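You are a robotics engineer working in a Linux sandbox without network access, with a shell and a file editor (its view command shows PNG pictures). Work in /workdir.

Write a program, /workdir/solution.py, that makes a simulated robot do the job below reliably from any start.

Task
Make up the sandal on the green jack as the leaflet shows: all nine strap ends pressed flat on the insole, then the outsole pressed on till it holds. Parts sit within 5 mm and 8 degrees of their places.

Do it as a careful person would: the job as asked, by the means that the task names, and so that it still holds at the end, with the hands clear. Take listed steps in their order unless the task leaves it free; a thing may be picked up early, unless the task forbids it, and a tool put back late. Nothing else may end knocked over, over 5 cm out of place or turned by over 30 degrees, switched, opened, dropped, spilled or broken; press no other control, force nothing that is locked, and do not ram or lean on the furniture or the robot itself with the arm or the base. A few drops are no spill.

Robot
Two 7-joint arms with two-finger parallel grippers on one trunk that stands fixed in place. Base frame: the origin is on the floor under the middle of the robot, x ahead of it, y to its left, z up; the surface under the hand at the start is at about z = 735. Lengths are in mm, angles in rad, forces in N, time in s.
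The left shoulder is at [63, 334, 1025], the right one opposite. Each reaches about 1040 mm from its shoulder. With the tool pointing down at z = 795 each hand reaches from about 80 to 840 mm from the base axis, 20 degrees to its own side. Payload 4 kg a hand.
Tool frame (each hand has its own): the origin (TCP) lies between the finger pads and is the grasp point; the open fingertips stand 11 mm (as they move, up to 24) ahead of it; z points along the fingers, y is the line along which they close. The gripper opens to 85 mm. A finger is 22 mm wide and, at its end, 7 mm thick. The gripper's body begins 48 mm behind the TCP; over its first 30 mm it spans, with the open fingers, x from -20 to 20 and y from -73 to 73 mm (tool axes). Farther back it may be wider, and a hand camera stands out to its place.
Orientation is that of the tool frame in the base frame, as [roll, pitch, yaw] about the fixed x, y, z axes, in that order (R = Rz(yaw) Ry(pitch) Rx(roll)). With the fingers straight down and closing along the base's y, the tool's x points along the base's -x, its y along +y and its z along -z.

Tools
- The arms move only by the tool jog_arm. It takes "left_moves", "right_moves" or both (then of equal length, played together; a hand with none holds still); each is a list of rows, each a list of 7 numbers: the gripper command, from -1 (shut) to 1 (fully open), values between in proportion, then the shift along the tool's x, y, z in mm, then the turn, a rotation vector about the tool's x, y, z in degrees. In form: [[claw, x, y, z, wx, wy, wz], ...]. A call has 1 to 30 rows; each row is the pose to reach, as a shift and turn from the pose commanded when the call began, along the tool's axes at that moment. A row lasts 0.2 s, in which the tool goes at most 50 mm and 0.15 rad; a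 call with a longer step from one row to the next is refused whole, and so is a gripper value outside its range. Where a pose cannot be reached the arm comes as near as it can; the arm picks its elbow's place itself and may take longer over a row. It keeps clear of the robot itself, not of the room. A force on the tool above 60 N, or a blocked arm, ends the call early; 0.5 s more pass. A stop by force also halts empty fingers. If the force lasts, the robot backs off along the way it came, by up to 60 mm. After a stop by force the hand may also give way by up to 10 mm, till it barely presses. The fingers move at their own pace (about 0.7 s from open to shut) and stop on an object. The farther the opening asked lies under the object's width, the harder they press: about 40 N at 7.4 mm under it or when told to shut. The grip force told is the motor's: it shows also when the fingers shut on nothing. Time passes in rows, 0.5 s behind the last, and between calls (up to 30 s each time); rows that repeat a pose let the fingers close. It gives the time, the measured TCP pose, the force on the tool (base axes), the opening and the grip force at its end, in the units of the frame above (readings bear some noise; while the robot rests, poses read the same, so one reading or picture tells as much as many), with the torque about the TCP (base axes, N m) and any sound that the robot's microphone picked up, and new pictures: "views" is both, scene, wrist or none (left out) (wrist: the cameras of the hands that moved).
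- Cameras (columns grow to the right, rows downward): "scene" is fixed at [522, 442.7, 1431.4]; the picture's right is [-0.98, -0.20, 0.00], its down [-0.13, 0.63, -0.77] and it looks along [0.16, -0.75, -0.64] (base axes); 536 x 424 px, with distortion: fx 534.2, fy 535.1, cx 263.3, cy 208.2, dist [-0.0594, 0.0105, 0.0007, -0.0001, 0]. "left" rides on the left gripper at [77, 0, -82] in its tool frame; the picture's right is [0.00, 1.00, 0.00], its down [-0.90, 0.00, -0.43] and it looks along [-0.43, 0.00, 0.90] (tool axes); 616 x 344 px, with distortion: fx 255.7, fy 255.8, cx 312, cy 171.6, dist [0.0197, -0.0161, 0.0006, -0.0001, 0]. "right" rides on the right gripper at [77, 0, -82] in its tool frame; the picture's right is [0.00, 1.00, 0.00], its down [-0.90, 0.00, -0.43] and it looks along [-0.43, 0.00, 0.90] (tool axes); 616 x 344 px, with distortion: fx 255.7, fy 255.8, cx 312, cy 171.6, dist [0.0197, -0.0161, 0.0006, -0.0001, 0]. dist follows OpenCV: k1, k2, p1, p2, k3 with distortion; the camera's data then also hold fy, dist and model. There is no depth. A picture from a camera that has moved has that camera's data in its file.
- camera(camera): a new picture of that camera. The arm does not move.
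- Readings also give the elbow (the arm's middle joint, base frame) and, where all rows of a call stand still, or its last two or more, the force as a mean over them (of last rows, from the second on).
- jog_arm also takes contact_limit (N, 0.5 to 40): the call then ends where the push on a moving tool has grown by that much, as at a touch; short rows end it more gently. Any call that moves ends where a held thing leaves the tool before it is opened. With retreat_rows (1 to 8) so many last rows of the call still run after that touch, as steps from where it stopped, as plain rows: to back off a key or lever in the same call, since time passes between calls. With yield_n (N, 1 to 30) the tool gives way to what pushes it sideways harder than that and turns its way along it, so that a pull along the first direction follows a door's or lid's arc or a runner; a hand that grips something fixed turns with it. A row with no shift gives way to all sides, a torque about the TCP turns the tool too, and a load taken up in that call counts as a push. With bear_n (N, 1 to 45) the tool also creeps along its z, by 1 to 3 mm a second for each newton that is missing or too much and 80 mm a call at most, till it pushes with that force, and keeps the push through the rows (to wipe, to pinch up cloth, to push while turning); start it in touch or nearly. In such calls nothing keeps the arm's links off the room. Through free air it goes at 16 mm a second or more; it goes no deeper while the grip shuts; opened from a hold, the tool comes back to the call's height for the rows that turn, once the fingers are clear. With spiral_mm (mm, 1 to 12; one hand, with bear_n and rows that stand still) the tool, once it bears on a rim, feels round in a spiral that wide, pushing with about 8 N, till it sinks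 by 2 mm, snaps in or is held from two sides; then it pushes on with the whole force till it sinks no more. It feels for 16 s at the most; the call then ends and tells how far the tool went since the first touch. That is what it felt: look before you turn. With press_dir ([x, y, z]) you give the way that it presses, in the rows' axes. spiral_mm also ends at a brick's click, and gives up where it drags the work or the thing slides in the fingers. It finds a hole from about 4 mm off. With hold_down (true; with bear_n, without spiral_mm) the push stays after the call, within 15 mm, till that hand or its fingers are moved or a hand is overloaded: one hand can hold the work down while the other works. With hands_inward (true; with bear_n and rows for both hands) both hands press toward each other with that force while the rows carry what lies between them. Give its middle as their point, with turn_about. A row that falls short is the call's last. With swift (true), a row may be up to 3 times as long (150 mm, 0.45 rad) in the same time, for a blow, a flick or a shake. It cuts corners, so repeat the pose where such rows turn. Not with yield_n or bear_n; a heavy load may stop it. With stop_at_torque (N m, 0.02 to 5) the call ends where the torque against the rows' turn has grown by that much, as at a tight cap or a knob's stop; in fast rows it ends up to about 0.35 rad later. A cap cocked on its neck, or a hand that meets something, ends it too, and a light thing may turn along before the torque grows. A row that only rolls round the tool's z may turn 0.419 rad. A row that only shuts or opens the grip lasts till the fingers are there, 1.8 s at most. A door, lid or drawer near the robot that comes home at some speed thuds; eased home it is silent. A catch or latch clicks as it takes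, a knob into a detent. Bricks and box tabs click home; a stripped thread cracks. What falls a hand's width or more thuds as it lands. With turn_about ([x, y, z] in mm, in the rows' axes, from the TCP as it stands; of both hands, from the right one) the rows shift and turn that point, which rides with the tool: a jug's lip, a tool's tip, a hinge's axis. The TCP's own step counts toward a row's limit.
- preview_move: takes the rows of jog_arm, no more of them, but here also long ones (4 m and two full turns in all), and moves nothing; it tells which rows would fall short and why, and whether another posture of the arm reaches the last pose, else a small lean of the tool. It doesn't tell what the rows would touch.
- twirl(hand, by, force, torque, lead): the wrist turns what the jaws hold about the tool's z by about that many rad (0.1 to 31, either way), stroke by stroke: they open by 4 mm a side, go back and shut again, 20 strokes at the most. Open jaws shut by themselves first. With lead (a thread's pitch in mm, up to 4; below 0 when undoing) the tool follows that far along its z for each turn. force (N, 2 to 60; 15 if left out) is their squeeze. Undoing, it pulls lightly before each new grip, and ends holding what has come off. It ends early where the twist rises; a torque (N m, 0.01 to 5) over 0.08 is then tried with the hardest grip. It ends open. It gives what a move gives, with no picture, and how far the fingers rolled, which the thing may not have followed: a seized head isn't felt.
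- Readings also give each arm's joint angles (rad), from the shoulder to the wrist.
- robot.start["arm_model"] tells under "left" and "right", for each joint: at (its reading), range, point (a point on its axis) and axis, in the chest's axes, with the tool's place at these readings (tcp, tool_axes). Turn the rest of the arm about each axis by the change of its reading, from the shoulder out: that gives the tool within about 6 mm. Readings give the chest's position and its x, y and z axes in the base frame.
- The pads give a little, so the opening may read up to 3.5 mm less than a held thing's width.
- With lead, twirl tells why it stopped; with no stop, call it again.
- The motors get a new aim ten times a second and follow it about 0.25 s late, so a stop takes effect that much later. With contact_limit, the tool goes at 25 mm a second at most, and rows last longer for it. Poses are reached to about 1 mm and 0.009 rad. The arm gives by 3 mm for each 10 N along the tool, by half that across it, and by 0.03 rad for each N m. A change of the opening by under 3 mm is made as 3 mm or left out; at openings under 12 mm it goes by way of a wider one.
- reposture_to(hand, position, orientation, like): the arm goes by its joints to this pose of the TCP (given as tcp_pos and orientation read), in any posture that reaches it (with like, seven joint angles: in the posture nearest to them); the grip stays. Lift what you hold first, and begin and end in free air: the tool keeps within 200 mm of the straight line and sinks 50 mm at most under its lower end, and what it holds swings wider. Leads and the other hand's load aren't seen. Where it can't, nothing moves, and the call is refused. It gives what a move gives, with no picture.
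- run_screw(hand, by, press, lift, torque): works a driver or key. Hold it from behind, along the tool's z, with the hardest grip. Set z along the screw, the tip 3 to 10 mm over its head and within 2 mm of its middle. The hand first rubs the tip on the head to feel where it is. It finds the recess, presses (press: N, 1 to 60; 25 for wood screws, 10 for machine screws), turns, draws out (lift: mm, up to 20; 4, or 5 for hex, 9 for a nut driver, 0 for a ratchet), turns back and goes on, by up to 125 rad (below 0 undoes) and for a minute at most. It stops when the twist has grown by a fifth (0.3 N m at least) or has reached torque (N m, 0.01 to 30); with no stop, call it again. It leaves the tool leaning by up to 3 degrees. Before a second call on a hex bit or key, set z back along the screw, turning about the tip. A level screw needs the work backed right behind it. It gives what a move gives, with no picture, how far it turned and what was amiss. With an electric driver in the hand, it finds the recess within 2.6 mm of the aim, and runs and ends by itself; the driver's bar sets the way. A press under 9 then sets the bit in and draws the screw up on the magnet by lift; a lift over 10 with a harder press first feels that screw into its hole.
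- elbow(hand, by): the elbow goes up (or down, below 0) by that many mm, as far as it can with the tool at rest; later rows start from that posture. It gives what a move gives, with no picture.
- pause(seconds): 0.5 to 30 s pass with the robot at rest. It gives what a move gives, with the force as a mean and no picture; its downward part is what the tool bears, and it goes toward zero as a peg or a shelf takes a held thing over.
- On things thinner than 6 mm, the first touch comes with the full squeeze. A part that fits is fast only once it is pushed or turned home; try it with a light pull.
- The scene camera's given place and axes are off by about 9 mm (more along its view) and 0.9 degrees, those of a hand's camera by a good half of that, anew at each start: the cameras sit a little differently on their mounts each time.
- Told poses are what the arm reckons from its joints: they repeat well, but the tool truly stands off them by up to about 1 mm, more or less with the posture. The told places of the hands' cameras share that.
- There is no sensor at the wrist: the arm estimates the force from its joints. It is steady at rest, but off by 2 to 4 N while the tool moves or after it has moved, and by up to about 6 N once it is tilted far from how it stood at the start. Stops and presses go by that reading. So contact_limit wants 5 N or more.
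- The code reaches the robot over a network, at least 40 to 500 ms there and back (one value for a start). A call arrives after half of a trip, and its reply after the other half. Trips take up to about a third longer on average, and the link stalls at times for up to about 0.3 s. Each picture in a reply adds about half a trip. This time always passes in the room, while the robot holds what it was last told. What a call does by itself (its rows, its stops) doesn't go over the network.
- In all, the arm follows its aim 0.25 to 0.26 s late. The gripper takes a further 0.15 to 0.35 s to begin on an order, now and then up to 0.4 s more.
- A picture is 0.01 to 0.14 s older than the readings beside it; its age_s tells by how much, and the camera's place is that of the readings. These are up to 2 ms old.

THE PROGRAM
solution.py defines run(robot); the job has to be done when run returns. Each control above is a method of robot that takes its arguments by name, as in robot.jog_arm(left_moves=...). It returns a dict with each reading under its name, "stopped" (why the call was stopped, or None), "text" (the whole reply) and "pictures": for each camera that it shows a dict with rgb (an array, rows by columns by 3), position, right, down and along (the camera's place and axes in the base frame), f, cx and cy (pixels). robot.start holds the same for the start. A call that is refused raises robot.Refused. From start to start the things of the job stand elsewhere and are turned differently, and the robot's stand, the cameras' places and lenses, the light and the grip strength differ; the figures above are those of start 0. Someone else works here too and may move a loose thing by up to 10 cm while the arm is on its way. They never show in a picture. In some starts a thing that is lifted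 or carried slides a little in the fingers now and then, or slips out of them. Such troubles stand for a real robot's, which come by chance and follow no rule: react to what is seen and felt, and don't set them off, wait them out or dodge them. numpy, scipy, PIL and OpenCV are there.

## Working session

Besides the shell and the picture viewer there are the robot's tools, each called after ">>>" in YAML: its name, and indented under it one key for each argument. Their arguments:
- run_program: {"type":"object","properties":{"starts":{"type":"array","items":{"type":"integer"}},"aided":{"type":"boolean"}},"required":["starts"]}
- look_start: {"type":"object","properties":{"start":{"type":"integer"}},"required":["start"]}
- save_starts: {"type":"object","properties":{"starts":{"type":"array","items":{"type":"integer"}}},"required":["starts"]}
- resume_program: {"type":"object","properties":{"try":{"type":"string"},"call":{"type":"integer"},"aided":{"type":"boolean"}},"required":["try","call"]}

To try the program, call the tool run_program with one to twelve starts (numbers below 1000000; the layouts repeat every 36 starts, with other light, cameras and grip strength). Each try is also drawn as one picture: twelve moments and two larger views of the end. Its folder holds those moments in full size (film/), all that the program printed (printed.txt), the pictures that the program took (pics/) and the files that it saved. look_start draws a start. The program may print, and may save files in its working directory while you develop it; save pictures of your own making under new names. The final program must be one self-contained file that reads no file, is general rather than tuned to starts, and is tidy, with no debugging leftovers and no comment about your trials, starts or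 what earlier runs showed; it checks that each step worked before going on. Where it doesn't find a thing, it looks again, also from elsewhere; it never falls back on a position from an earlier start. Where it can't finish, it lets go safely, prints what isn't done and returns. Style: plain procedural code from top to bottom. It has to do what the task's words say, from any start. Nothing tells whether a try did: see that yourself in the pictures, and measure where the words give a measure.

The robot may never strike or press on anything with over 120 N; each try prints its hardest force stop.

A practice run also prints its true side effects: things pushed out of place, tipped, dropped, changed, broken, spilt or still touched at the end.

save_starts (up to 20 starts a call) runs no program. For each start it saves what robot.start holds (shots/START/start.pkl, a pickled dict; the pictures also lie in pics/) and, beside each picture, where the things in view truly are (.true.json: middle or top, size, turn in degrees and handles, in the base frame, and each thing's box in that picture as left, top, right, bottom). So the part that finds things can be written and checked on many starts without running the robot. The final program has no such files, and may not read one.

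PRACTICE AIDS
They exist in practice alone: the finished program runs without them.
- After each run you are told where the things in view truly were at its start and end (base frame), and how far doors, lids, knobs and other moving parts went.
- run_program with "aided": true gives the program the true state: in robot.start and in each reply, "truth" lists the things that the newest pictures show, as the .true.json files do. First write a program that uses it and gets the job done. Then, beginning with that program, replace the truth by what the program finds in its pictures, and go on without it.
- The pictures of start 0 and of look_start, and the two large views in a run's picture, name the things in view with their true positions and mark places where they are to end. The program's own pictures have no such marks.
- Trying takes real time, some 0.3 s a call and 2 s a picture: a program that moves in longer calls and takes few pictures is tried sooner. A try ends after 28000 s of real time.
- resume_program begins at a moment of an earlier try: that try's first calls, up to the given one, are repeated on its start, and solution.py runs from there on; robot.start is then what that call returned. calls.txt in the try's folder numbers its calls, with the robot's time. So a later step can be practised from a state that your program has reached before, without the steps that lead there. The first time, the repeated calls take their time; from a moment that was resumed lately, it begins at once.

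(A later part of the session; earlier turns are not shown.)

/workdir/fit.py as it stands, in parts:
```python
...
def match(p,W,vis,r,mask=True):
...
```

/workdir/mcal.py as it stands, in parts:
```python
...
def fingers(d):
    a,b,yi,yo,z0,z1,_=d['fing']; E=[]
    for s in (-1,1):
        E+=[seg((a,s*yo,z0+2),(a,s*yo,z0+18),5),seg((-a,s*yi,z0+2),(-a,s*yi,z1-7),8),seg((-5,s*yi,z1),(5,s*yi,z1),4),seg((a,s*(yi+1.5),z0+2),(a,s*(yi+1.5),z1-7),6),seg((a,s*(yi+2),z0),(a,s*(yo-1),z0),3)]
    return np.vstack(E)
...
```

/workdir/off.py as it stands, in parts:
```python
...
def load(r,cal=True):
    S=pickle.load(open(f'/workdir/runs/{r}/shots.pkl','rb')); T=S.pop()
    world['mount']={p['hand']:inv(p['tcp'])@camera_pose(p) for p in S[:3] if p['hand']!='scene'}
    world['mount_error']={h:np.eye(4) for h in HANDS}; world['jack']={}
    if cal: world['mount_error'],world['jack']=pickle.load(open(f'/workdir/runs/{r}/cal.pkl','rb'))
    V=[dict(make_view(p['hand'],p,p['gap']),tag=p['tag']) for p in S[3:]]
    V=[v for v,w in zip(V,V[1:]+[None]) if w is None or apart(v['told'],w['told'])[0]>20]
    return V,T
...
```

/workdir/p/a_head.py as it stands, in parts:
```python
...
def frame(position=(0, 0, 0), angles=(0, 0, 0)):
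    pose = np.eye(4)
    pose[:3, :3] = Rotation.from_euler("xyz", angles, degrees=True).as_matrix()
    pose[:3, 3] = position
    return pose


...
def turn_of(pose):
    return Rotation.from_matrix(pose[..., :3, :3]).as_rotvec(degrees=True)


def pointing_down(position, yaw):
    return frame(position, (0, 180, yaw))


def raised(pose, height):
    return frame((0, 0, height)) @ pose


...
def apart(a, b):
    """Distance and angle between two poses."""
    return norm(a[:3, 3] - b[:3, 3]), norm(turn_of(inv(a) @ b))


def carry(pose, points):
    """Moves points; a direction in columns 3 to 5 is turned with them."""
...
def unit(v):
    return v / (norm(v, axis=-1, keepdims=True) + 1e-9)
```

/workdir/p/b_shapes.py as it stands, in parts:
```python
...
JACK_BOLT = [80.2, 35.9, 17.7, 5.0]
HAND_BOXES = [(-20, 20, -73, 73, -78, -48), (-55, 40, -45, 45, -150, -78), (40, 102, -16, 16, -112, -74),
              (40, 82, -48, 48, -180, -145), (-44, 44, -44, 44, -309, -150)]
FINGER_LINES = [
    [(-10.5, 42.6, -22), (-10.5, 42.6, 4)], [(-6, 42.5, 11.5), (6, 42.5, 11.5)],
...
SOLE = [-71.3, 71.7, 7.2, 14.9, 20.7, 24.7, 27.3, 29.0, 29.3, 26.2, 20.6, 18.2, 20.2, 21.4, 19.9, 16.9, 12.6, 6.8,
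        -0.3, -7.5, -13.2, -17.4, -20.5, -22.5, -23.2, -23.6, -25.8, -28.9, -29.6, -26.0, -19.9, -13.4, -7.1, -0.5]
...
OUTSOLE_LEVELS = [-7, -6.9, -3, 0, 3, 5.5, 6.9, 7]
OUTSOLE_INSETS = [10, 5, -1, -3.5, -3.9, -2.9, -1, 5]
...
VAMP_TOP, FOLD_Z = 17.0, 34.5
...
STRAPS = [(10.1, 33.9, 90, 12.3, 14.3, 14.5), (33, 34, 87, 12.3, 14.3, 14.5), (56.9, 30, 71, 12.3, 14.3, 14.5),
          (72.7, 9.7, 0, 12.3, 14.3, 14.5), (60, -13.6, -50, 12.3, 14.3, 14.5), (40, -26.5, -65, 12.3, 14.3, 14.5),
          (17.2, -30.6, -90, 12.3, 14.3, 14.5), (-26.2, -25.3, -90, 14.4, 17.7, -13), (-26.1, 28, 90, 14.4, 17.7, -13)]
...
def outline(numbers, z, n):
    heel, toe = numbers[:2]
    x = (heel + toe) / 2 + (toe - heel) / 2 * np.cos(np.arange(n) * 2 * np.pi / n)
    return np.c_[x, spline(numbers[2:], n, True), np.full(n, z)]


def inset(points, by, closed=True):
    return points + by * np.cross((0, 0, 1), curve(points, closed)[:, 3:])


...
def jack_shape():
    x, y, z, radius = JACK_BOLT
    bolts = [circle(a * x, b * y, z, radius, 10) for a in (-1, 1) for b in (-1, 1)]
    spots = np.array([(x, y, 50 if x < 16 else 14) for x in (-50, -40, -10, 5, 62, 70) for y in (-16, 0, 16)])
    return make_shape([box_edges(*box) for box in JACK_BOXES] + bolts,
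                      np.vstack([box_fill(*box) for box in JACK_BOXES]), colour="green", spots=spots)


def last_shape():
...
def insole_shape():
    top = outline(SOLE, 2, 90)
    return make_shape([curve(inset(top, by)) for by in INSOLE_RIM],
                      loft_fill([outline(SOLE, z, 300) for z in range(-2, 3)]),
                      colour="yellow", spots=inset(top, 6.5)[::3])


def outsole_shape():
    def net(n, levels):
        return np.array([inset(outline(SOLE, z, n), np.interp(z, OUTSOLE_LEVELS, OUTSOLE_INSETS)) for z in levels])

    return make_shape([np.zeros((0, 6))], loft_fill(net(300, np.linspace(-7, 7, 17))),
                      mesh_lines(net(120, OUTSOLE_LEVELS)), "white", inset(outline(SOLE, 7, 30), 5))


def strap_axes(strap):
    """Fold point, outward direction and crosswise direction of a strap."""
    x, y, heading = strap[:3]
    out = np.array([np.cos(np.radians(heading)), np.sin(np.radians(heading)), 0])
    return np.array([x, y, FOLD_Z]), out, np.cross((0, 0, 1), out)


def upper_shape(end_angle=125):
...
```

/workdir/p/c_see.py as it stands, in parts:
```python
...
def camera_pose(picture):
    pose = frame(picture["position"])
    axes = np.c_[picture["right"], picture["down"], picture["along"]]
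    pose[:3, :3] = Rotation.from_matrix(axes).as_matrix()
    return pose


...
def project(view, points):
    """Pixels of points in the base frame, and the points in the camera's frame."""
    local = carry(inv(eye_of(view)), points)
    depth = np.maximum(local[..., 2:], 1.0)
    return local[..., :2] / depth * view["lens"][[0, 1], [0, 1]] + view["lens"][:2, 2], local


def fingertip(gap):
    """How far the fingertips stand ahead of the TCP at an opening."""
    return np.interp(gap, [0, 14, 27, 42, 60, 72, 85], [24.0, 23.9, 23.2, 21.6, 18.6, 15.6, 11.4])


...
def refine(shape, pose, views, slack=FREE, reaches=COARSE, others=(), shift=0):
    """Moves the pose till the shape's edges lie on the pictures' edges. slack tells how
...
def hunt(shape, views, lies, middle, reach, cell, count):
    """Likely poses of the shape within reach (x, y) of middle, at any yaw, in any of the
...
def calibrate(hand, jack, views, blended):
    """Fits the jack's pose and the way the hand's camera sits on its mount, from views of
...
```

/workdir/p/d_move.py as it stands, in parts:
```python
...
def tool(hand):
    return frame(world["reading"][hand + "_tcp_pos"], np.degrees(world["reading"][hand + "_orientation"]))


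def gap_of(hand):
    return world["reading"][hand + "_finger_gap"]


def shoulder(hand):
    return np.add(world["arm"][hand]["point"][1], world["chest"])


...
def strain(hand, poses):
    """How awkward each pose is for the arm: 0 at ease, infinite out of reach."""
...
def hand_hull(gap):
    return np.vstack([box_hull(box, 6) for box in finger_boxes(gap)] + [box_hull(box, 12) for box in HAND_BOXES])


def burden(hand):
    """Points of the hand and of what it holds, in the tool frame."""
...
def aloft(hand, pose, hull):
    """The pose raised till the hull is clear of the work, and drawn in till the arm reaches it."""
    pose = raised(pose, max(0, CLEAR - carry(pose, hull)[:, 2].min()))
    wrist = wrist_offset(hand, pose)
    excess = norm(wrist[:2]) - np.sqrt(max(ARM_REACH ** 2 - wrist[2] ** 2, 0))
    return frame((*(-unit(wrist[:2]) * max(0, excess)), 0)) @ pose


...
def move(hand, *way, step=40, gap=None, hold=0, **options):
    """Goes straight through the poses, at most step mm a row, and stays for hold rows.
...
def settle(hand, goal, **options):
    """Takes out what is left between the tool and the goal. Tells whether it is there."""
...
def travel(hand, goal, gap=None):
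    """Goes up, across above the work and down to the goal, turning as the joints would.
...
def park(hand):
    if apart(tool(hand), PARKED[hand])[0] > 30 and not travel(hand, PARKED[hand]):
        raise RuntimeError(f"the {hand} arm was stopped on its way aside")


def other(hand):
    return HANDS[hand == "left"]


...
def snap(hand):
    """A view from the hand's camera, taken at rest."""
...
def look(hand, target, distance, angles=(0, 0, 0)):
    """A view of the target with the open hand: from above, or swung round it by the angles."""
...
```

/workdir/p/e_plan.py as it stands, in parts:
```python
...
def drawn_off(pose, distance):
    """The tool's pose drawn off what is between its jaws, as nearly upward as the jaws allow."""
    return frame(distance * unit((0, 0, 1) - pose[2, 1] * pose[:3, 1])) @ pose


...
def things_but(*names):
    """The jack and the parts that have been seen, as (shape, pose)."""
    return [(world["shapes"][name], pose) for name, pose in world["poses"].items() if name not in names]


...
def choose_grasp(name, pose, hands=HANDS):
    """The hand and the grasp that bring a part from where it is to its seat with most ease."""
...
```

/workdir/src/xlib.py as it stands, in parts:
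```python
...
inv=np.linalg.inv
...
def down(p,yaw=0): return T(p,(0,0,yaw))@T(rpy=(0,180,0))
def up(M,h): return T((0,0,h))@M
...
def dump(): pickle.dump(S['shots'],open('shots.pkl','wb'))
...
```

```bash
cd /workdir; python - <<'E'
s=open('p/b_shapes.py').read()
s=s.replace('''HAND_BOXES = [(-20, 20, -73, 73, -78, -48), (-55, 40, -45, 45, -150, -78), (40, 102, -16, 16, -112, -74),
              (40, 82, -48, 48, -180, -145), (-44, 44, -44, 44, -309, -150)]
''','''HAND_BOXES = [(-20, 20, -40, 40, -78, -48), (-10, 10, -69, 69, -101, -62), (-55, 38, -40, 40, -150, -78),
              (38, 102, -16, 16, -112, -74), (40, 82, -48, 48, -180, -145), (-42, 42, -42, 42, -309, -150)]
''')
open('p/b_shapes.py','w').write(s)
E
cat > p/f_find.py <<'E'
# ----------------------------------------------------------------------------- finding

AREA = (660, -100), (330, 440)  # the middle of the table's part that is searched, and how far round it
SURE = {"jack": 0.4, "upper": 0.4, "last": 0.48, "insole": 0.6, "outsole": 0.6}  # agreement from close by
# How things may lie: roll, pitch, and the height of their lowest point over the table.
LIES = {"jack": [(0, 0, 0)],
        "upper": [(0, 0, 1), (0, 0, 13), (-66, 4, 2), (-45, 15, 2), (-24, 28, 2), (0, 32, 2), (0, 16, 2),
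                  (24, 28, 2), (45, 22, 2), (64, 10, 2)],
        "last": [(0, 0, 20)], "insole": [(0, 0, 12), (0, 0, 0)], "outsole": [(0, 0, 0)]}


def lies_of(name):
    turns = [(frame(angles=(roll, pitch, 0)), height) for roll, pitch, height in LIES[name]]
    return [raised(turn, TABLE + height - 1 - carry(turn, world["shapes"][name]["hull"])[:, 2].min())
            for turn, height in turns]


def survey(count):
    """Views of the whole table. Each survey looks from other places than the one before."""
    shift, roll = [(0, 0), (50, 12), (-50, -12)][count % 3]
    views = []
    for hand, outer, inner in (("right", -400, -160), ("left", 200, -40)):
        park(other(hand))
        for x, y in [(x, outer) for x in (490, 650, 810)] + [(x, inner) for x in (810, 650, 490)]:
            views.append(look(hand, (x, y + shift, TABLE), 380, (roll, 0, 0)))
    return views


def search(name, views, middle, reach, cell, lies):
    """The best match of a thing in the views, with its agreement."""
    shape, found = world["shapes"][name], []
    for pose in hunt(shape, views, lies, middle, reach, cell, 8):
        near = sorted(views, key=lambda view: -unit(project(view, pose[:3, 3])[1])[2])[:4]
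        if name == "jack":
            pose = refine(shape, pose, near, LEVEL, COARSE, shift=8)
        else:
            pose = refine(shape, pose, near, FREE, FINE)
        found.append((agreement(shape, pose, near), pose))
    return max(found, key=lambda match: match[0])


def find_jack():
    """Finds the jack, sets both hand cameras right on it, and finds the parts roughly."""
    for count in range(3):
        views = survey(count)
        rough, jacks, scores = search("jack", views, *AREA, 3, lies_of("jack"))[1], {}, []
        for hand in HANDS:
            park(other(hand))
            close = [look(hand, carry(rough, (0, 0, 40)), 235, angles)
                     for angles in ((0, 0, 0), (0, -25, -80), (0, -25, 80), (0, -20, 0))]
            tones = [view["tone"] for view in views + close if view["hand"] == hand]
            blended = {key: close[0][key] for key in ("hand", "lens", "told", "tool", "gap")}
            jacks[hand] = calibrate(hand, rough, close, dict(blended, tone=np.mean(tones, 0)))
            scores.append(agreement(world["shapes"]["jack"], jacks[hand], close))
        if min(scores) > SURE["jack"] and apart(*jacks.values())[0] < 5:
            world["jack"] = jacks
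            world["poses"]["jack"] = jacks["right"]
            for name in ORDER:
                world["poses"][name] = search(name, views, *AREA, 3, lies_of(name))[1]
            return
        world["mount_error"] = dict.fromkeys(HANDS, np.eye(4))
    raise RuntimeError("the jack was not found")


def close_views(hand, pose, distance=235):
    park(other(hand))
    return [look(hand, pose[:3, 3], distance, (roll, 0, 0)) for roll in (-25, 25, 0)]


def measure(name, pose, views):
    """A thing's pose near a guess, with its agreement."""
    shape, others = world["shapes"][name], things_but(name)
    poses = [refine(shape, pose, views, FREE, reaches, others) for reaches in (FINE, COARSE)]
    return max([(agreement(shape, pose, views, others), pose) for pose in poses], key=lambda match: match[0])


def locate(name, hand):
    """Measures a part from close by. Where it is not at its last known place, looks round
    that place, and then over the whole table."""
    for count in range(1, 7):
        guess = world["poses"][name]
        views = close_views(hand, guess)
        score, pose = measure(name, guess, views)
        if score < SURE[name] + 0.1:
            level = frame((0, 0, guess[2, 3]), (0, 0, 0))
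            found = search(name, views, guess[:2, 3], (130, 130), 2, lies_of(name) + [level])[1]
            score, pose = max((score, pose), measure(name, found, views), key=lambda match: match[0])
        if score > SURE[name] and apart(pose, guess)[0] < 40:
            world["poses"][name] = pose
            return views
        if score < SURE[name] - 0.1 or count % 2 == 0:
            pose = search(name, survey(count), *AREA, 3, lies_of(name))[1]
        world["poses"][name] = pose
        hand = choose_grasp(name, pose)[0] or HANDS[int(pose[1, 3] < -50)]
    raise RuntimeError(f"the {name} was not found")


E
cat > p/g_place.py <<'E'
# ---------------------------------------------------------------------------- placing

# How far a part may be off its seat: sideways, in height, and in angle.
FITS = {"upper": (3.0, 2.5, 4.0), "last": (2.5, 2.0, 3.5), "insole": (1.5, 2.0, 2.0), "outsole": (1.5, 3.0, 2.0)}
IN_HAND = (8, 2, 8, 4, 8, 4)


def seated(name, pose, seat, allowance=1.0):
    error = inv(seat) @ pose
    return all(np.array([norm(error[:2, 3]), abs(error[2, 3]), norm(turn_of(error))]) < np.multiply(FITS[name], allowance))


def seat_of(name, hand):
    """Where a part belongs, as this hand's camera sees it: a sole goes by the part under it."""
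    if name in ("upper", "last"):
        return world["jack"][hand] @ SEATS[name]
    under = ORDER[ORDER.index(name) - 1]
    score, pose = measure(under, world["poses"][under], close_views(hand, world["poses"][under]))
    if score < SURE[under] - 0.2 or not seated(under, pose, world["jack"][hand] @ SEATS[under], 2.5):
        raise RuntimeError(f"the {under} is no longer on its seat")
    world["poses"][under] = pose
    on_jack = inv(world["jack"][hand]) @ pose
    return world["jack"][hand] @ frame((*on_jack[:2, 3], SEATS[name][2, 3]), (0, 0, turn_of(on_jack)[2]))


def let_go(hand, opening):
    world["held"].pop(hand, None)
    move(hand, gap=opening, hold=4)
    move(hand, drawn_off(tool(hand), 45), step=12)


def take(hand, name, grasp, views):
    """Picks a part up. Tells whether it is in the hand."""
    shape, (width, opening, _), pose = world["shapes"][name], JAWS[name], world["poses"][name]
    if not travel(hand, drawn_off(pose @ grasp, 45), gap=opening):
        return False
    view = snap(hand)
    views = [seen for seen in views if seen["hand"] == hand] + [view]
    pose = refine(shape, pose, views, (3, 3, 2, 2, 2, 3), FINE, things_but(name))
    if agreement(shape, pose, [view], things_but(name)) < SURE[name] - 0.2:
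        return False
    goal = pose @ grasp
    settle(hand, drawn_off(goal, 30))
    for _ in range(2):
        if move(hand, goal, step=5, hold=1, contact_limit=7):
            break
    if apart(tool(hand), goal)[0] < 4:
        move(hand, gap=0, hold=5)
        if abs(gap_of(hand) - width) < 6:
            world["held"][hand] = name, inv(tool(hand)) @ pose
            if move(hand, raised(tool(hand), 30), step=8) and holding(hand):
                return True
    let_go(hand, opening)
    return False


def holding(hand):
    return gap_of(hand) > 0.5 * JAWS[world["held"][hand][0]][0]


def look_at_held(hand):
    """Measures how the part sits between the fingers. Tells whether it was seen there."""
    name, hold = world["held"][hand]
    if not holding(hand):
        return False
    shape, view = world["shapes"]["squeezed" if name == "outsole" else name], snap(hand)
    pose = refine(shape, view["tool"] @ hold, [view], IN_HAND, (8, 8, 6) + COARSE, things_but(name))
    world["held"][hand] = name, inv(view["tool"]) @ pose
    return agreement(shape, pose, [view], things_but(name)) > 0.25


def lay(hand, seat):
    """Sets the held part down on its seat and lets go. Tells whether it got there."""
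    name = world["held"][hand][0]

    def over(height):
        return raised(seat, height) @ inv(world["held"][hand][1])

    if not (travel(hand, aloft(hand, over(35), burden(hand))) and look_at_held(hand)):
        return False
    for attempt in range(3):
        move(hand, over(65), step=25)
        move(hand, over(35), step=10, hold=1, contact_limit=8)
        if not look_at_held(hand):
            return False
        settle(hand, over(32), contact_limit=8)
        move(hand, over(8), step=5, contact_limit=6 + 2 * attempt)
        if apart(tool(hand), over(8))[0] < 3:
            move(hand, over(-4), step=2, contact_limit=5)
        elif name == "last" and attempt:
            move(hand, hold=10, bear_n=10, spiral_mm=4, press_dir=(-tool(hand)[2, :3]).tolist())
        if not look_at_held(hand):
            return False
        if seated(name, tool(hand) @ world["held"][hand][1], seat, 2):
            world["poses"][name] = seat
            let_go(hand, JAWS[name][2])
            return True
        move(hand, raised(tool(hand), 30), step=10)
    raise RuntimeError(f"the {name} does not go onto its seat")


def place(name):
    """Brings a part to its seat, and again till it is seen to sit there."""
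    hand = seats = None
    for attempt in range(7):
        pose = world["poses"][name]
        hand = choose_grasp(name, pose)[0] or hand or HANDS[int(pose[1, 3] < -50)]
        seats = seats or {}
        if hand not in seats:
            seats[hand] = seat_of(name, hand)
        views = locate(name, hand)
        if views[0]["hand"] == hand and seated(name, world["poses"][name], seats[hand], 1 + attempt / 6):
            return
        hand, grasp = choose_grasp(name, world["poses"][name])
        if hand is None:
            raise RuntimeError(f"the {name} lies where no hand can take it")
        if hand not in seats:
            seats[hand] = seat_of(name, hand)
        park(other(hand))
        if take(hand, name, grasp, views) and not lay(hand, seats[hand]):
            if holding(hand):
                raise RuntimeError(f"the {name} could not be carried to the jack")
            world["held"].pop(hand)
    raise RuntimeError(f"the {name} does not stay on its seat")


E
cat > p/h_press.py <<'E'
# ---------------------------------------------------------------------------- pressing

TIP_EDGE = (-11, 0, fingertip(0))  # the shut fingertips' edge that is lowest when the hand leans


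def presser(points):
    """A hand that reaches the points with its shut fingers leaning toward its shoulder, and
    its pose when the fingertips' edge is at the origin."""
    options = []
    for hand, lean in product(HANDS, (15, 22, 30, 38)):
        x, y, _ = np.mean(points, 0) - shoulder(hand)
        pose = frame(angles=(0, -lean, np.degrees(np.arctan2(y, x)))) @ pointing_down((0, 0, 0), 180)
        pose = pose @ frame(np.negative(TIP_EDGE))
        cost = strain(hand, [frame(point) @ pose for point in points]).max()
        options.append((cost + lean / 8 + np.hypot(x, y) / 200, hand, pose))
    return min(options, key=lambda option: option[0])[1:]


def fold(hand, stance, upper, strap, depth):
    """Sweeps a strap's end inward with the fingertips and presses it down."""
    hinge, out, _ = strap_axes(strap)
    hinge, out = carry(upper, hinge), upper[:3, :3] @ out
    tips = carry(stance, hand_hull(0))
    lead = (tips[tips[:, 2] < 15] @ -out).max()

    def at(outward, height):
        return frame(hinge + outward * out + (0, 0, height)) @ stance

    move(hand, at(lead + 14, 24), step=25)
    move(hand, at(lead + 14, 5), step=8, hold=1)
    return move(hand, at(-7, 5), step=6) and move(hand, at(-7, -depth), step=2.5, hold=3) and move(hand, at(-7, 24), step=10)


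def lies_flat(upper, strap, views):
    return True


def fold_ends(straps):
    """Folds the straps' ends, and presses again, deeper, those that are not seen to lie flat."""
    upper = world["poses"]["upper"]
    hand, stance = presser([carry(upper, strap_axes(strap)[0]) + (20, 0, 24) for strap in STRAPS])
    views, standing = close_views(hand, upper, 215), straps
    upper = refine(world["shapes"]["upper"], upper, views, (3, 3, 1, 1, 1, 2), FINE, things_but("upper"))
    for depth in (2, 3.5, 5.5, 8):
        travel(hand, frame(carry(upper, (0, 0, FOLD_Z + 35))) @ stance, gap=0)
        for strap in standing:
            if not fold(hand, stance, upper, strap, depth):
                raise RuntimeError("the hand was stopped at a strap's end")
        views = close_views(hand, raised(upper, FOLD_Z), 180)
        standing = [strap for strap in straps if not lies_flat(upper, strap, views)]
        if not standing:
            return
    raise RuntimeError(f"{len(standing)} of the straps' ends do not stay flat")


def press_outsole(force, seconds):
    """Bears on the outsole's cross. The arm gives way outward, so the push aims a little inward."""
    cross = carry(world["poses"]["outsole"], (-12, 0, 7))
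    hand, stance = presser([cross + (0, 0, 30)])
    park(other(hand))
    touch = frame(cross) @ stance
    travel(hand, raised(touch, 20), gap=0)
    settle(hand, raised(touch, 10))
    move(hand, raised(touch, -8), step=2, contact_limit=5)
    push = unit(0.17 * unit((shoulder(hand) - cross) * (1, 1, 0)) - (0, 0, 1))
    move(hand, hold=round(seconds / 0.2) - 1, bear_n=force, press_dir=(push @ tool(hand)[:3, :3]).tolist())
    move(hand, frame(-push * (20 + 0.8 * force)) @ tool(hand), step=10)


def outsole_holds():
    """Lifts the outsole a little, while the other hand's camera sees whether the upper comes along."""
    pose = world["poses"]["outsole"]
    hand, grasp = choose_grasp("outsole", pose)
    watcher, upper, shape = other(hand), world["poses"]["upper"], world["shapes"]["upper"]
    park(watcher)
    travel(hand, drawn_off(pose @ grasp, 45), gap=JAWS["outsole"][1])
    settle(hand, drawn_off(pose @ grasp, 30))
    move(hand, pose @ grasp, step=5, hold=1, contact_limit=7)
    move(hand, gap=0, hold=5)
    rest = tool(hand)
    before = look(watcher, upper[:3, 3], 300, (55 if watcher == "right" else -55, 0, 0))
    move(hand, raised(rest, 7), step=2, hold=3)
    after = snap(watcher)
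    move(hand, raised(rest, -1), step=2, hold=1, contact_limit=8)
    let_go(hand, JAWS["outsole"][2])
    park(watcher)
    upper = refine(shape, upper, [before], (2, 2, 2, 1, 1, 1), FINE, things_but("upper"))
    scores = [agreement(shape, raised(upper, height), [after], things_but("upper")) for height in range(9)]
    return np.argmax(scores) > 2


def bond():
    for force in (40, 45, 45):
        place("outsole")
        press_outsole(force, 6)
        locate("outsole", choose_grasp("outsole", world["poses"]["outsole"])[0])
        if outsole_holds():
            return
    raise RuntimeError("the outsole does not hold")


E
cat > p/i_run.py <<'E'
# ----------------------------------------------------------------------------- the job

def begin(robot):
    start = robot.start
    world.update(robot=robot, reading=start, arm=start["arm_model"], chest=np.array(start["chest position"]),
                 grip=dict.fromkeys(HANDS, 1.0), held={}, poses={}, jack={},
                 mount_error=dict.fromkeys(HANDS, np.eye(4)))
    world["mount"] = {hand: inv(tool(hand)) @ camera_pose(start["pictures"][hand]) for hand in HANDS}
    world["shapes"] = dict(jack=jack_shape(), upper=upper_shape(), last=last_shape(), insole=insole_shape(),
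                           outsole=outsole_shape(), squeezed=outsole_shape(0.76))


def clear_off():
    """Sets down what a hand still holds, where it was taken from, and takes both hands away."""
    for hand, (name, hold) in list(world["held"].items()):
        back = world["poses"][name] @ inv(hold)
        if holding(hand) and travel(hand, raised(back, 30)):
            move(hand, raised(back, -15), step=3, contact_limit=6)
        let_go(hand, JAWS[name][1])
    for hand in HANDS:
        park(hand)


def run(robot):
    begin(robot)
    to_do = ["upper on the jack", "last on the pin", "insole on the last", "strap ends flat", "outsole pressed on"]
    try:
        find_jack()
        for name in ("upper", "last", "insole"):
            place(name)
            to_do.pop(0)
        fold_ends(STRAPS[:8])
        fold_ends(STRAPS[8:])
        world["shapes"]["upper"] = upper_shape(0)
        to_do.pop(0)
        bond()
        print("The sandal is made up.")
    except (RuntimeError, robot.Refused) as trouble:
        print(f"Stopped: {trouble}. Not done: {', '.join(to_do)}.")
    try:
        clear_off()
    except (RuntimeError, robot.Refused) as trouble:
        print(f"The hands could not be taken away: {trouble}.")
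E
python - <<'E'
s=open('/workdir/p/b_shapes.py').read()
s=s.replace('''def outsole_shape():
    def net(n, levels):
        return np.array([inset(outline(SOLE, z, n), np.interp(z, OUTSOLE_LEVELS, OUTSOLE_INSETS)) for z in levels])
''','''def outsole_shape(squeeze=1.0):
    def net(n, levels):
        rings = [inset(outline(SOLE, z, n), np.interp(z, OUTSOLE_LEVELS, OUTSOLE_INSETS)) for z in levels]
        return np.array(rings) * (1, squeeze, 1)
''').replace('"white", inset(outline(SOLE, 7, 30), 5))','"white", net(30, [7])[0])')
open('/workdir/p/b_shapes.py','w').write(s)
E
cat > hook.py <<'E'


# ===== practice hook =====
import pickle, sys, traceback, time, copy
np.set_printoptions(precision=1, suppress=True, linewidth=200)
LOG = dict(calls=[], events=[], n=0, truth={})
NAMES = dict(upper='moulded upper', last='drilled last', insole='cemented insole', outsole='filled outsole')
ORD = 'first second third fourth fifth sixth seventh eighth ninth'.split()
TXT = open('log.txt', 'w')
def six(M): return np.r_[M[:3, 3], Rotation.from_matrix(M[:3, :3]).as_euler('xyz', degrees=True)]
def say(*a): print(LOG['n'], '%.0fs' % world['reading']['time'], *a, file=TXT, flush=True)
def where():
    return '/'.join(f.name for f in traceback.extract_stack() if f.name in globals() and f.name not in ('run', 'where', 'move', '_run'))
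class Spy:
    def __init__(s, r): s.r = r; s.start = r.start; s.Refused = r.Refused
    def __getattr__(s, k):
        def f(**kw):
            try: r = getattr(s.r, k)(**kw)
            except s.Refused as e: say('REFUSED', k, e); raise
            LOG['n'] += 1
            if r.get('truth'):
                LOG['truth'] = {t['name']: t for t in r['truth']}
            e = dict(n=LOG['n'], kind=k, where=where(), kw={a: b for a, b in kw.items()}, reply={a: b for a, b in r.items() if a not in ('pictures', 'truth')})
            if r.get('pictures'):
                e['pics'] = {h: dict(p, rgb=cv2.imencode('.png', p['rgb'])[1]) for h, p in r['pictures'].items()}
                e['truth'] = LOG['truth']; e['reading'] = {a: b for a, b in world['reading'].items() if a not in ('pictures', 'truth')}
                e['world'] = copy.deepcopy({a: world[a] for a in ('mount', 'mount_error', 'jack', 'poses', 'held', 'grip')})
            LOG['calls'].append(e)
            if k == 'jog_arm':
                h = 'left' if 'left_moves' in kw else 'right'
                if r['stopped'] or r.get('sound') or 'bear_n' in kw: say('  ', e['where'], h, 'stop:', r['stopped'], 'sound:', r.get('sound'), 'F', r[h + '_force'], 'at', r[h + '_tcp_pos'], 'gap', r[h + '_finger_gap'])
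            return r
        return f
def true_pose(n, T=None):
    T = T or LOG['truth']
    if NAMES[n] not in T: return None
    t = T[NAMES[n]]; M = frame(t['centre'], (0, 0, t['yaw']))
    if n == 'upper':
        A = [(0, 0, 0)]; B = [t['centre']]
        for o, s in zip(ORD, STRAPS):
            if o + ' strap end' in T: A.append((s[0], s[1], 34.5)); B.append(T[o + ' strap end']['pivot'])
        if len(A) > 3:
            A, B = np.array(A), np.array(B); M[:3, :3] = Rotation.align_vectors(B - B.mean(0), A - A.mean(0))[0].as_matrix(); M[:3, 3] = B.mean(0) - M[:3, :3] @ A.mean(0)
    return M
def err(n, P):
    T = true_pose(n)
    return '' if T is None else f"err {six(inv(T) @ P)} tilt {LOG['truth'][NAMES[n]]['tilt']}"
def rel(P): return six(inv(world['poses']['jack']) @ P)
def state():
    return ' '.join(f"{n[0]}{rel(true_pose(n))[[0, 1, 2, 5]]}" for n in ORDER if true_pose(n) is not None and norm(rel(true_pose(n))[:2]) < 40) + ' ' + str([LOG['truth'].get(o + ' strap end', {}).get('now') for o in ORD])
def wrap(name, after):
    g = globals()[name]
    def w(*a, **k):
        r = g(*a, **k)
        try: after(r, *a, **k)
        except Exception: say('hook', traceback.format_exc())
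        return r
    globals()[name] = w
_agreement = agreement
def agreement(*a, **k):
    LOG['score'] = _agreement(*a, **k); return LOG['score']
wrap('search', lambda r, n, *a: say('search', n, '%.2f' % r[0], six(r[1]), err(n, r[1]) if n != 'jack' else ''))
wrap('measure', lambda r, n, *a: say('measure', n, '%.2f' % r[0], 'rel', rel(r[1]), err(n, r[1])))
wrap('calibrate', lambda r, h, *a: say('calibrate', h, six(r)[[0, 1, 5]], six(world['mount_error'][h])))
wrap('choose_grasp', lambda r, n, *a, **k: say('grasp', n, r[0], None if r[0] is None else (np.degrees(np.arcsin([-r[1][0, 2], -r[1][1, 2], r[1][0, 1]])).round(), r[1][:2, 0].round(1))))
wrap('take', lambda r, h, n, *a: say('take', n, h, r, 'score %.2f' % LOG['score'], 'gap', gap_of(h)))
wrap('look_at_held', lambda r, h: say('held', r, '%.2f' % LOG['score'], 'gap', gap_of(h), 'rel', rel(tool(h) @ world['held'][h][1]), err(world['held'][h][0], tool(h) @ world['held'][h][1])))
wrap('lay', lambda r, *a: say('lay', r))
wrap('place', lambda r, n: say('PLACED', n, state()))
wrap('presser', lambda r, *a: say('presser', r[0], six(r[1])[3:]))
wrap('fold', lambda r, h, st, u, s, d: say('fold', STRAPS.index(s), d, r, 'F', LOG['calls'][-2]['reply'][h + '_force']))
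wrap('fold_ends', lambda r, *a: say('FOLDED', state()))
wrap('outsole_holds', lambda r, *a: say('HOLDS', r, state()))
_run = run
def run(robot):
    try: _run(Spy(robot))
    finally:
        say('END', state() if 'jack' in world['poses'] else '', 'cpu', time.process_time())
        pickle.dump(LOG['calls'], open('calls.pkl', 'wb'))
E
cat > hook2.py <<'E'
def lies_flat(upper, strap, views):
    t = LOG['truth'].get(ORD[STRAPS.index(strap)] + ' strap end', {})
    say('flat?', STRAPS.index(strap), t.get('now'))
    return abs(t.get('now', 0)) > 100 if FLATBIG else abs(t.get('now', 0)) < 20
E
python - <<'E'
import pickle
S=pickle.load(open('/workdir/runs/016_start29/shots.pkl','rb'))
print([t for t in S[-1]['truth'] if 'first' in t['name']])
S=pickle.load(open('/workdir/runs/020_start4/shots.pkl','rb')); print(S[-1]['first strap end'])
E
```

```text
[{'name': 'first strap end', 'centre': [625.0, -67.0, 854.0], 'moves': 'turns', 'axis': [-1.0, -0.1, 0.0], 'pivot': [625.0, -60.0, 854.0], 'now': 0.2, 'shut_open': [0.0, 125.0]}]
{'name': 'first strap end', 'centre': [560.0, -26.0, 811.0], 'moves': 'turns', 'axis': [-0.79, -0.4, 0.46], 'pivot': [558.0, -29.0, 805.0], 'now': 125.0, 'shut_open': [0.0, 125.0]}
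```

```bash
cd /workdir; cat > hook2.py <<'E'
def lies_flat(upper, strap, views):
    t = LOG['truth'].get(ORD[STRAPS.index(strap)] + ' strap end', {})
    return abs(t.get('now', 0)) < 20
E
cat > mk.sh <<'E'
#!/bin/bash
cd /workdir; cat p/*.py "$@" > solution.py; python -m py_compile solution.py && wc -l solution.py
E
chmod +x mk.sh; ./mk.sh hook.py hook2.py
```

```text
1290 solution.py
```

>>> run_program:
  starts: [9]
  aided: true

```text
start 9: the program ran to its end; ended at 542 s after 408 calls; force stops 0; side effects: none; picture: runs/021_start9/film.png
truly, at the start (base frame, mm): moulded upper middle [516.0, -135.0, 766.0], turned -122.0 degrees; drilled last middle [534.0, -333.0, 786.0], turned -25.0 degrees; cemented insole middle [782.0, -316.0, 749.0], turned -89.0 degrees; filled outsole middle [745.0, -134.0, 742.0], turned -73.0 degrees; ninth strap end middle [507.0, -122.0, 823.0], turned to 125.0 degrees (shut 0.0, open 125.0); first strap end middle [492.0, -154.0, 814.0], turned to 125.0 degrees (shut 0.0, open 125.0); second strap end middle [480.0, -172.0, 806.0], turned to 125.0 degrees (shut 0.0, open 125.0); eighth strap end middle [485.0, -87.0, 774.0], turned to 125.0 degrees (shut 0.0, open 125.0); peg block middle [513.0, -324.0, 753.0], turned -25.0 degrees; third strap end middle [467.0, -190.0, 794.0], turned to 125.0 degrees (shut 0.0, open 125.0); seventh strap end middle [463.0, -120.0, 755.0], turned to 125.0 degrees (shut 0.0, open 125.0); sixth strap end middle [453.0, -142.0, 750.0], turned to 125.0 degrees (shut 0.0, open 125.0); fourth strap end middle [449.0, -192.0, 769.0], turned to 125.0 degrees (shut 0.0, open 125.0); fifth strap end middle [447.0, -166.0, 753.0], turned to 125.0 degrees (shut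 0.0, open 125.0); left footbed middle [643.0, -515.0, 750.0], turned 10.0 degrees; rib rest middle [642.0, -515.0, 741.0], turned 10.0 degrees
truly, at the end (base frame, mm): moulded upper middle [623.0, -215.0, 819.0], turned 11.0 degrees; drilled last middle [622.0, -212.0, 816.0], turned 11.0 degrees; cemented insole middle [619.0, -213.0, 850.0], turned 9.0 degrees; filled outsole middle [744.0, -127.0, 742.0], turned -70.0 degrees; peg block middle [512.0, -324.0, 753.0], turned -25.0 degrees; eighth strap end middle [601.0, -236.0, 854.0], turned to 0.2 degrees (shut 0.0, open 125.0); ninth strap end middle [594.0, -201.0, 854.0], turned to 0.2 degrees (shut 0.0, open 125.0); wax stick middle [594.0, 432.0, 764.0], turned -80.0 degrees; polishing cloth middle [499.0, 210.0, 755.0], its own corners [[456.0, 322.0, 738.0], [494.0, 227.0, 736.0], [608.0, 121.0, 736.0], [446.0, 241.0, 748.0]], 20% lying open; cream jar middle [582.0, 501.0, 755.0], turned 100.0 degrees; seventh strap end middle [645.0, -234.0, 854.0], turned to 0.2 degrees (shut 0.0, open 125.0); first strap end middle [628.0, -187.0, 854.0], turned to 0.2 degrees (shut 0.0, open 125.0); sixth strap end middle [663.0, -227.0, 854.0], turned to 0.2 degrees (shut 0.0, open 125.0); shoe brush middle [563.0, 599.0, 752.0], turned -80.0 degrees; second strap end middle [650.0, -182.0, 854.0], turned to 0.2 degrees (shut 0.0, open 125.0); fifth strap end middle [679.0, -212.0, 854.0], turned to 0.2 degrees (shut 0.0, open 125.0)
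truly, parts that move: ninth strap end turns from 0 (shut) to 125 (open) degrees: 125 at the start, -1.1 to 125 on the way, 0.2 at the end; first strap end turns from 0 (shut) to 125 (open) degrees: 125 at the start, -0.8 to 125 on the way, 0.2 at the end; second strap end turns from 0 (shut) to 125 (open) degrees: 125 at the start, -0.3 to 145.4 on the way, 0.2 at the end; eighth strap end turns from 0 (shut) to 125 (open) degrees: 125 at the start, -1.7 to 125 on the way, 0.2 at the end; third strap end turns from 0 (shut) to 125 (open) degrees: 125 at the start, -0.2 to 125 on the way, 0.2 at the end; seventh strap end turns from 0 (shut) to 125 (open) degrees: 125 at the start, -0.9 to 125 on the way, 0.2 at the end; sixth strap end turns from 0 (shut) to 125 (open) degrees: 125 at the start, -0.4 to 125 on the way, 0.2 at the end; fourth strap end turns from 0 (shut) to 125 (open) degrees: 125 at the start, -0.4 to 125 on the way, 0.2 at the end
Stopped: the outsole could not be carried to the jack. Not done: outsole pressed on.
```

```bash
cd /workdir; cut -c1-190 runs/021_start9/log.txt
```

```text
70 75s search jack 0.54 [ 618.7 -209.4  734.3    0.     0.    10. ] 
92 106s calibrate left [ 617.9 -213.7   10.6] [ 1.8 -4.5 -5.9 -0.4  0.1 -0. ]
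109 138s calibrate right [ 616.8 -214.8   10.2] [ 3.5  1.8  0.8 -0.1  0.2 -0. ]
109 138s search upper 0.38 [ 518.3 -133.9  761.9   47.3   22.1 -121.1] err [-1.  -3.2 -3.4 -7.8  1.6 -1.3] tilt 58
109 138s search last 0.68 [ 533.1 -333.3  786.2    0.3    0.7  -24.7] err [-0.7 -0.7  0.2  0.3  0.7  0.3] tilt 0
109 138s search insole 0.88 [ 780.9 -316.5  746.7    0.1   -0.5  -89. ] err [ 0.5 -1.1 -2.3  0.1 -0.5  0. ] tilt 0
109 138s search outsole 0.74 [ 745.9 -132.3  739.1   -0.2   -1.   -73. ] err [-1.3  1.4 -2.9 -0.2 -1.   0. ] tilt 0
109 138s grasp upper left (array([ -0.,  20., -90.]), array([-0. , -0.9]))
116 158s measure upper 0.48 rel [ -83.4   97.1   29.8   51.5   20.2 -132. ] err [-1.3 -1.7 -1.6 -3.3 -0.  -0.2] tilt 58
116 158s search upper 0.42 [ 518.  -134.2  764.    48.1   20.8 -122.9] err [-1.3 -1.5 -2.1 -6.4 -0.5 -1.3] tilt 58
116 158s measure upper 0.55 rel [ -84.2   97.1   31.5   53.4   20.4 -131.9] err [-1.4 -0.6 -0.1 -1.5  0.1 -0.3] tilt 58
116 158s grasp upper left (array([ -0.,  20., -90.]), array([-0. , -0.9]))
125 178s take upper left True score 0.53 gap 14.1
128 186s held True 0.61 gap 14.1 rel [  8.1  -1.5 184.6   1.    0.6   1. ] err [ 0.8 -0.2 -1.3  0.3  0.1  0.4] tilt 1
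133 190s held True 0.61 gap 14.1 rel [  8.1  -0.9 119.7   0.   -0.1   0.3] err [ 0.7  0.3 -1.2  0.3  0.1  0.3] tilt 0
136 193s    place/lay left stop: stopped in row 6 (left hand): the force on the tool changed by as much as was asked; the commanded pose now lies on the row's line, as far along as the tool 
137 195s held True 0.58 gap 14.1 rel [ 8.1 -1.9 83.9  0.1  0.3  0.4] err [ 0.4 -0.1 -1.2  0.1  0.5  0.4] tilt 0
139 199s lay True
139 199s grasp upper right (array([ -0., -40.,  90.]), array([-0. ,  0.8]))
147 213s measure upper 0.57 rel [ 7.1 -2.2 84.6  0.   0.4 -0.1] err [-0.6 -0.5 -0.5 -0.   0.5 -0. ] tilt 0
147 213s PLACED upper u[ 7.7 -1.8 85.1 -0. ] [125.0, 125.0, 125.0, 125.0, 125.0, 125.0, 125.0, 125.0, 125.0]
147 213s grasp last right (array([ 0., -0., -0.]), array([ 1., -0.]))
153 222s measure last 0.67 rel [-103.1 -102.3   52.1   -0.7   -0.2  -35.2] err [-0.3 -0.9  0.4 -0.7 -0.2 -0. ] tilt 0
153 222s grasp last right (array([ 0., -0., -0.]), array([ 1., -0.]))
166 237s take last right True score 0.54 gap 45.6
169 240s held True 0.61 gap 45.6 rel [  7.    0.6 181.8   2.4  -1.5   1.1] err [ 0.6 -0.  -0.9  2.4 -1.5  0.3] tilt 2
172 244s held True 0.58 gap 45.6 rel [  5.3  -0.4 115.7   1.8   0.6  -0.2] err [ 0.1 -0.2 -2.   1.8  0.6  1. ] tilt 2
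177 249s    place/lay right stop: stopped in row 6 (right hand): the force on the tool changed by as much as was asked; the commanded pose now lies on the row's line, as far along as the too
178 251s held True 0.60 gap 45.6 rel [ 5.7 -0.5 81.5 -4.7 -1.4 -0.7] err [ 0.3 -1.3 -1.2 -4.7 -1.4 -0.5] tilt 2
180 254s lay True
180 254s grasp last right (array([ 0., -0., -0.]), array([ 1., -0.]))
187 263s measure last 0.63 rel [ 5.2 -1.1 81.9 -1.3  0.  -1.7] err [ 0.  -1.  -0.8 -1.3  0.  -0.5] tilt 0
187 263s PLACED last u[ 7.7 -1.9 85.1 -0.2] l[ 5.2 -0.2 82.7 -1.2] [125.0, 125.0, 125.0, 125.0, 125.0, 125.0, 125.0, 125.0, 125.0]
187 263s grasp insole right (array([ 0., -3., -0.]), array([ 1., -0.]))
200 277s measure last 0.65 rel [ 5.1 -1.5 81.9 -1.9 -0.2 -1.7] err [-0.1 -1.4 -0.8 -1.9 -0.2 -0.5] tilt 0
213 290s measure insole 0.88 rel [ 144.1 -128.8   14.5   -1.2   -0.5  -99. ] err [ 0.1 -0.6 -0.2 -1.2 -0.5  0.2] tilt 0
213 290s grasp insole right (array([ 0., -3., -0.]), array([ 1., -0.]))
219 304s take insole right True score 0.72 gap 43.5
222 309s held True 0.69 gap 43.5 rel [  4.9  -1.6 156.2   3.5   0.7  -1.1] err [-1.2 -0.3 -2.5  3.5  0.7  0.1] tilt 3
232 317s held True 0.69 gap 43.5 rel [  5.6  -1.5 150.5   0.5  -0.   -1.8] err [-0.5 -0.2 -2.2  0.5 -0.  -0.6] tilt 1
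237 322s    place/lay right stop: stopped in row 7 (right hand): the force on the tool changed by as much as was asked; the commanded pose now lies on the row's line, as far along as the too
245 330s held True 0.75 gap 43.5 rel [  5.6  -1.1 114.5  -0.4   0.3  -1.6] err [-0.6 -0.8 -2.2 -0.4  0.3 -0.4] tilt 1
247 333s lay True
247 333s grasp insole right (array([ 0., -0., -0.]), array([ 1., -0.]))
262 349s measure insole 0.84 rel [  5.2  -0.6 115.7  -0.4   0.1  -1.9] err [-1.  -0.3 -0.  -0.4  0.1  0.3] tilt 0
262 349s PLACED insole u[ 7.7 -1.9 85.1 -0.2] l[ 5.2 -0.2 82.7 -1.2] i[  6.2  -0.3 115.7  -2.2] [125.0, 125.0, 125.0, 125.0, 125.0, 125.0, 125.0, 125.0, 125.0]
262 349s presser right [180.  -15.   11.9]
281 371s fold 0 2 True F [-0.1, 2.8, 3.6]
286 378s fold 1 2 True F [0.0, 1.5, 2.7]
291 387s fold 2 2 True F [1.0, 1.2, 2.9]
296 394s fold 3 2 True F [0.7, 1.1, 2.9]
301 402s fold 4 2 True F [2.8, 0.3, 2.6]
306 409s fold 5 2 True F [0.8, 1.4, 3.7]
311 416s fold 6 2 True F [-0.9, -1.3, 4.5]
316 424s fold 7 2 True F [-1.0, 0.2, 6.5]
325 433s FOLDED u[ 6.8 -0.6 85.1 -1.1] l[ 5.4  0.8 81.7 -1.2] i[  2.1  -0.6 115.7  -1.2] [0.2, 0.2, 0.2, 0.2, 0.2, 0.2, 0.2, 0.2, 125.0]
325 433s presser right [180.  -15.   11.9]
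344 456s fold 8 2 True F [1.2, 1.5, 3.5]
351 465s FOLDED u[ 6.3 -2.  85.2  1.5] l[ 5.4  0.8 81.7  0.8] i[  2.1  -0.6 115.7   0.8] [0.2, 0.2, 0.2, 0.2, 0.2, 0.2, 0.2, 0.2, 0.2]
351 465s grasp outsole right (array([-10.,  -3.,  -0.]), array([ 1., -0.]))
364 479s measure insole 0.57 rel [  2.4  -0.6 116.5  -0.6  -0.1   0.4] err [ 0.3 -0.   0.8 -0.6 -0.1 -0.5] tilt 0
377 492s measure outsole 0.90 rel [140.7  57.4   7.8  -0.5  -0.3 -83.6] err [-0.5  0.3  0.1 -0.5 -0.3 -0.5] tilt 0
377 492s grasp outsole right (array([-10.,  -3.,  -0.]), array([ 1., -0.]))
382 502s    bond/place/take right stop: stopped in row 3 (right hand): the held thing left the tool; the commanded pose is now the measured one sound: None F [0.4, 1.2, -0.9] at [736.5, -111
383 505s take outsole right True score 0.78 gap 38.8
393 515s held True 0.48 gap 38.8 rel [  5.8   0.7 155.1 -21.    4.9   1.5] err [  1.6   0.7  -5.6 -21.    4.9   0.6] tilt 0
396 519s held True 0.56 gap 38.8 rel [  3.6  -1.4 163.7  -9.6  -0.6  -0.8] err [ 2.9  2.2 -2.  -9.6 -0.6  1.4] tilt 21
400 522s    bond/place/lay right stop: stopped in row 5 (right hand): the force on the tool changed by as much as was asked; the commanded pose now lies on the row's line, as far along as th
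401 524s held False 0.24 gap 57.6 rel [  6.5  -0.3 146.3   5.4   0.5  -0.3] err [6.9 3.  2.6 5.4 0.5 0.9] tilt 32
401 524s lay False
404 531s    clear_off right stop: stopped in row 7 (right hand): the force on the tool changed by as much as was asked; the commanded pose now lies on the row's line, as far along as the too
408 542s END u[ 6.5 -1.1 85.2  1.2] l[ 5.6  1.8 81.7  0.8] i[  2.5   1.4 115.7  -1.2] [0.2, 0.2, None, None, 0.2, 0.2, 0.2, 0.2, 0.2] cpu 32.222291575
```

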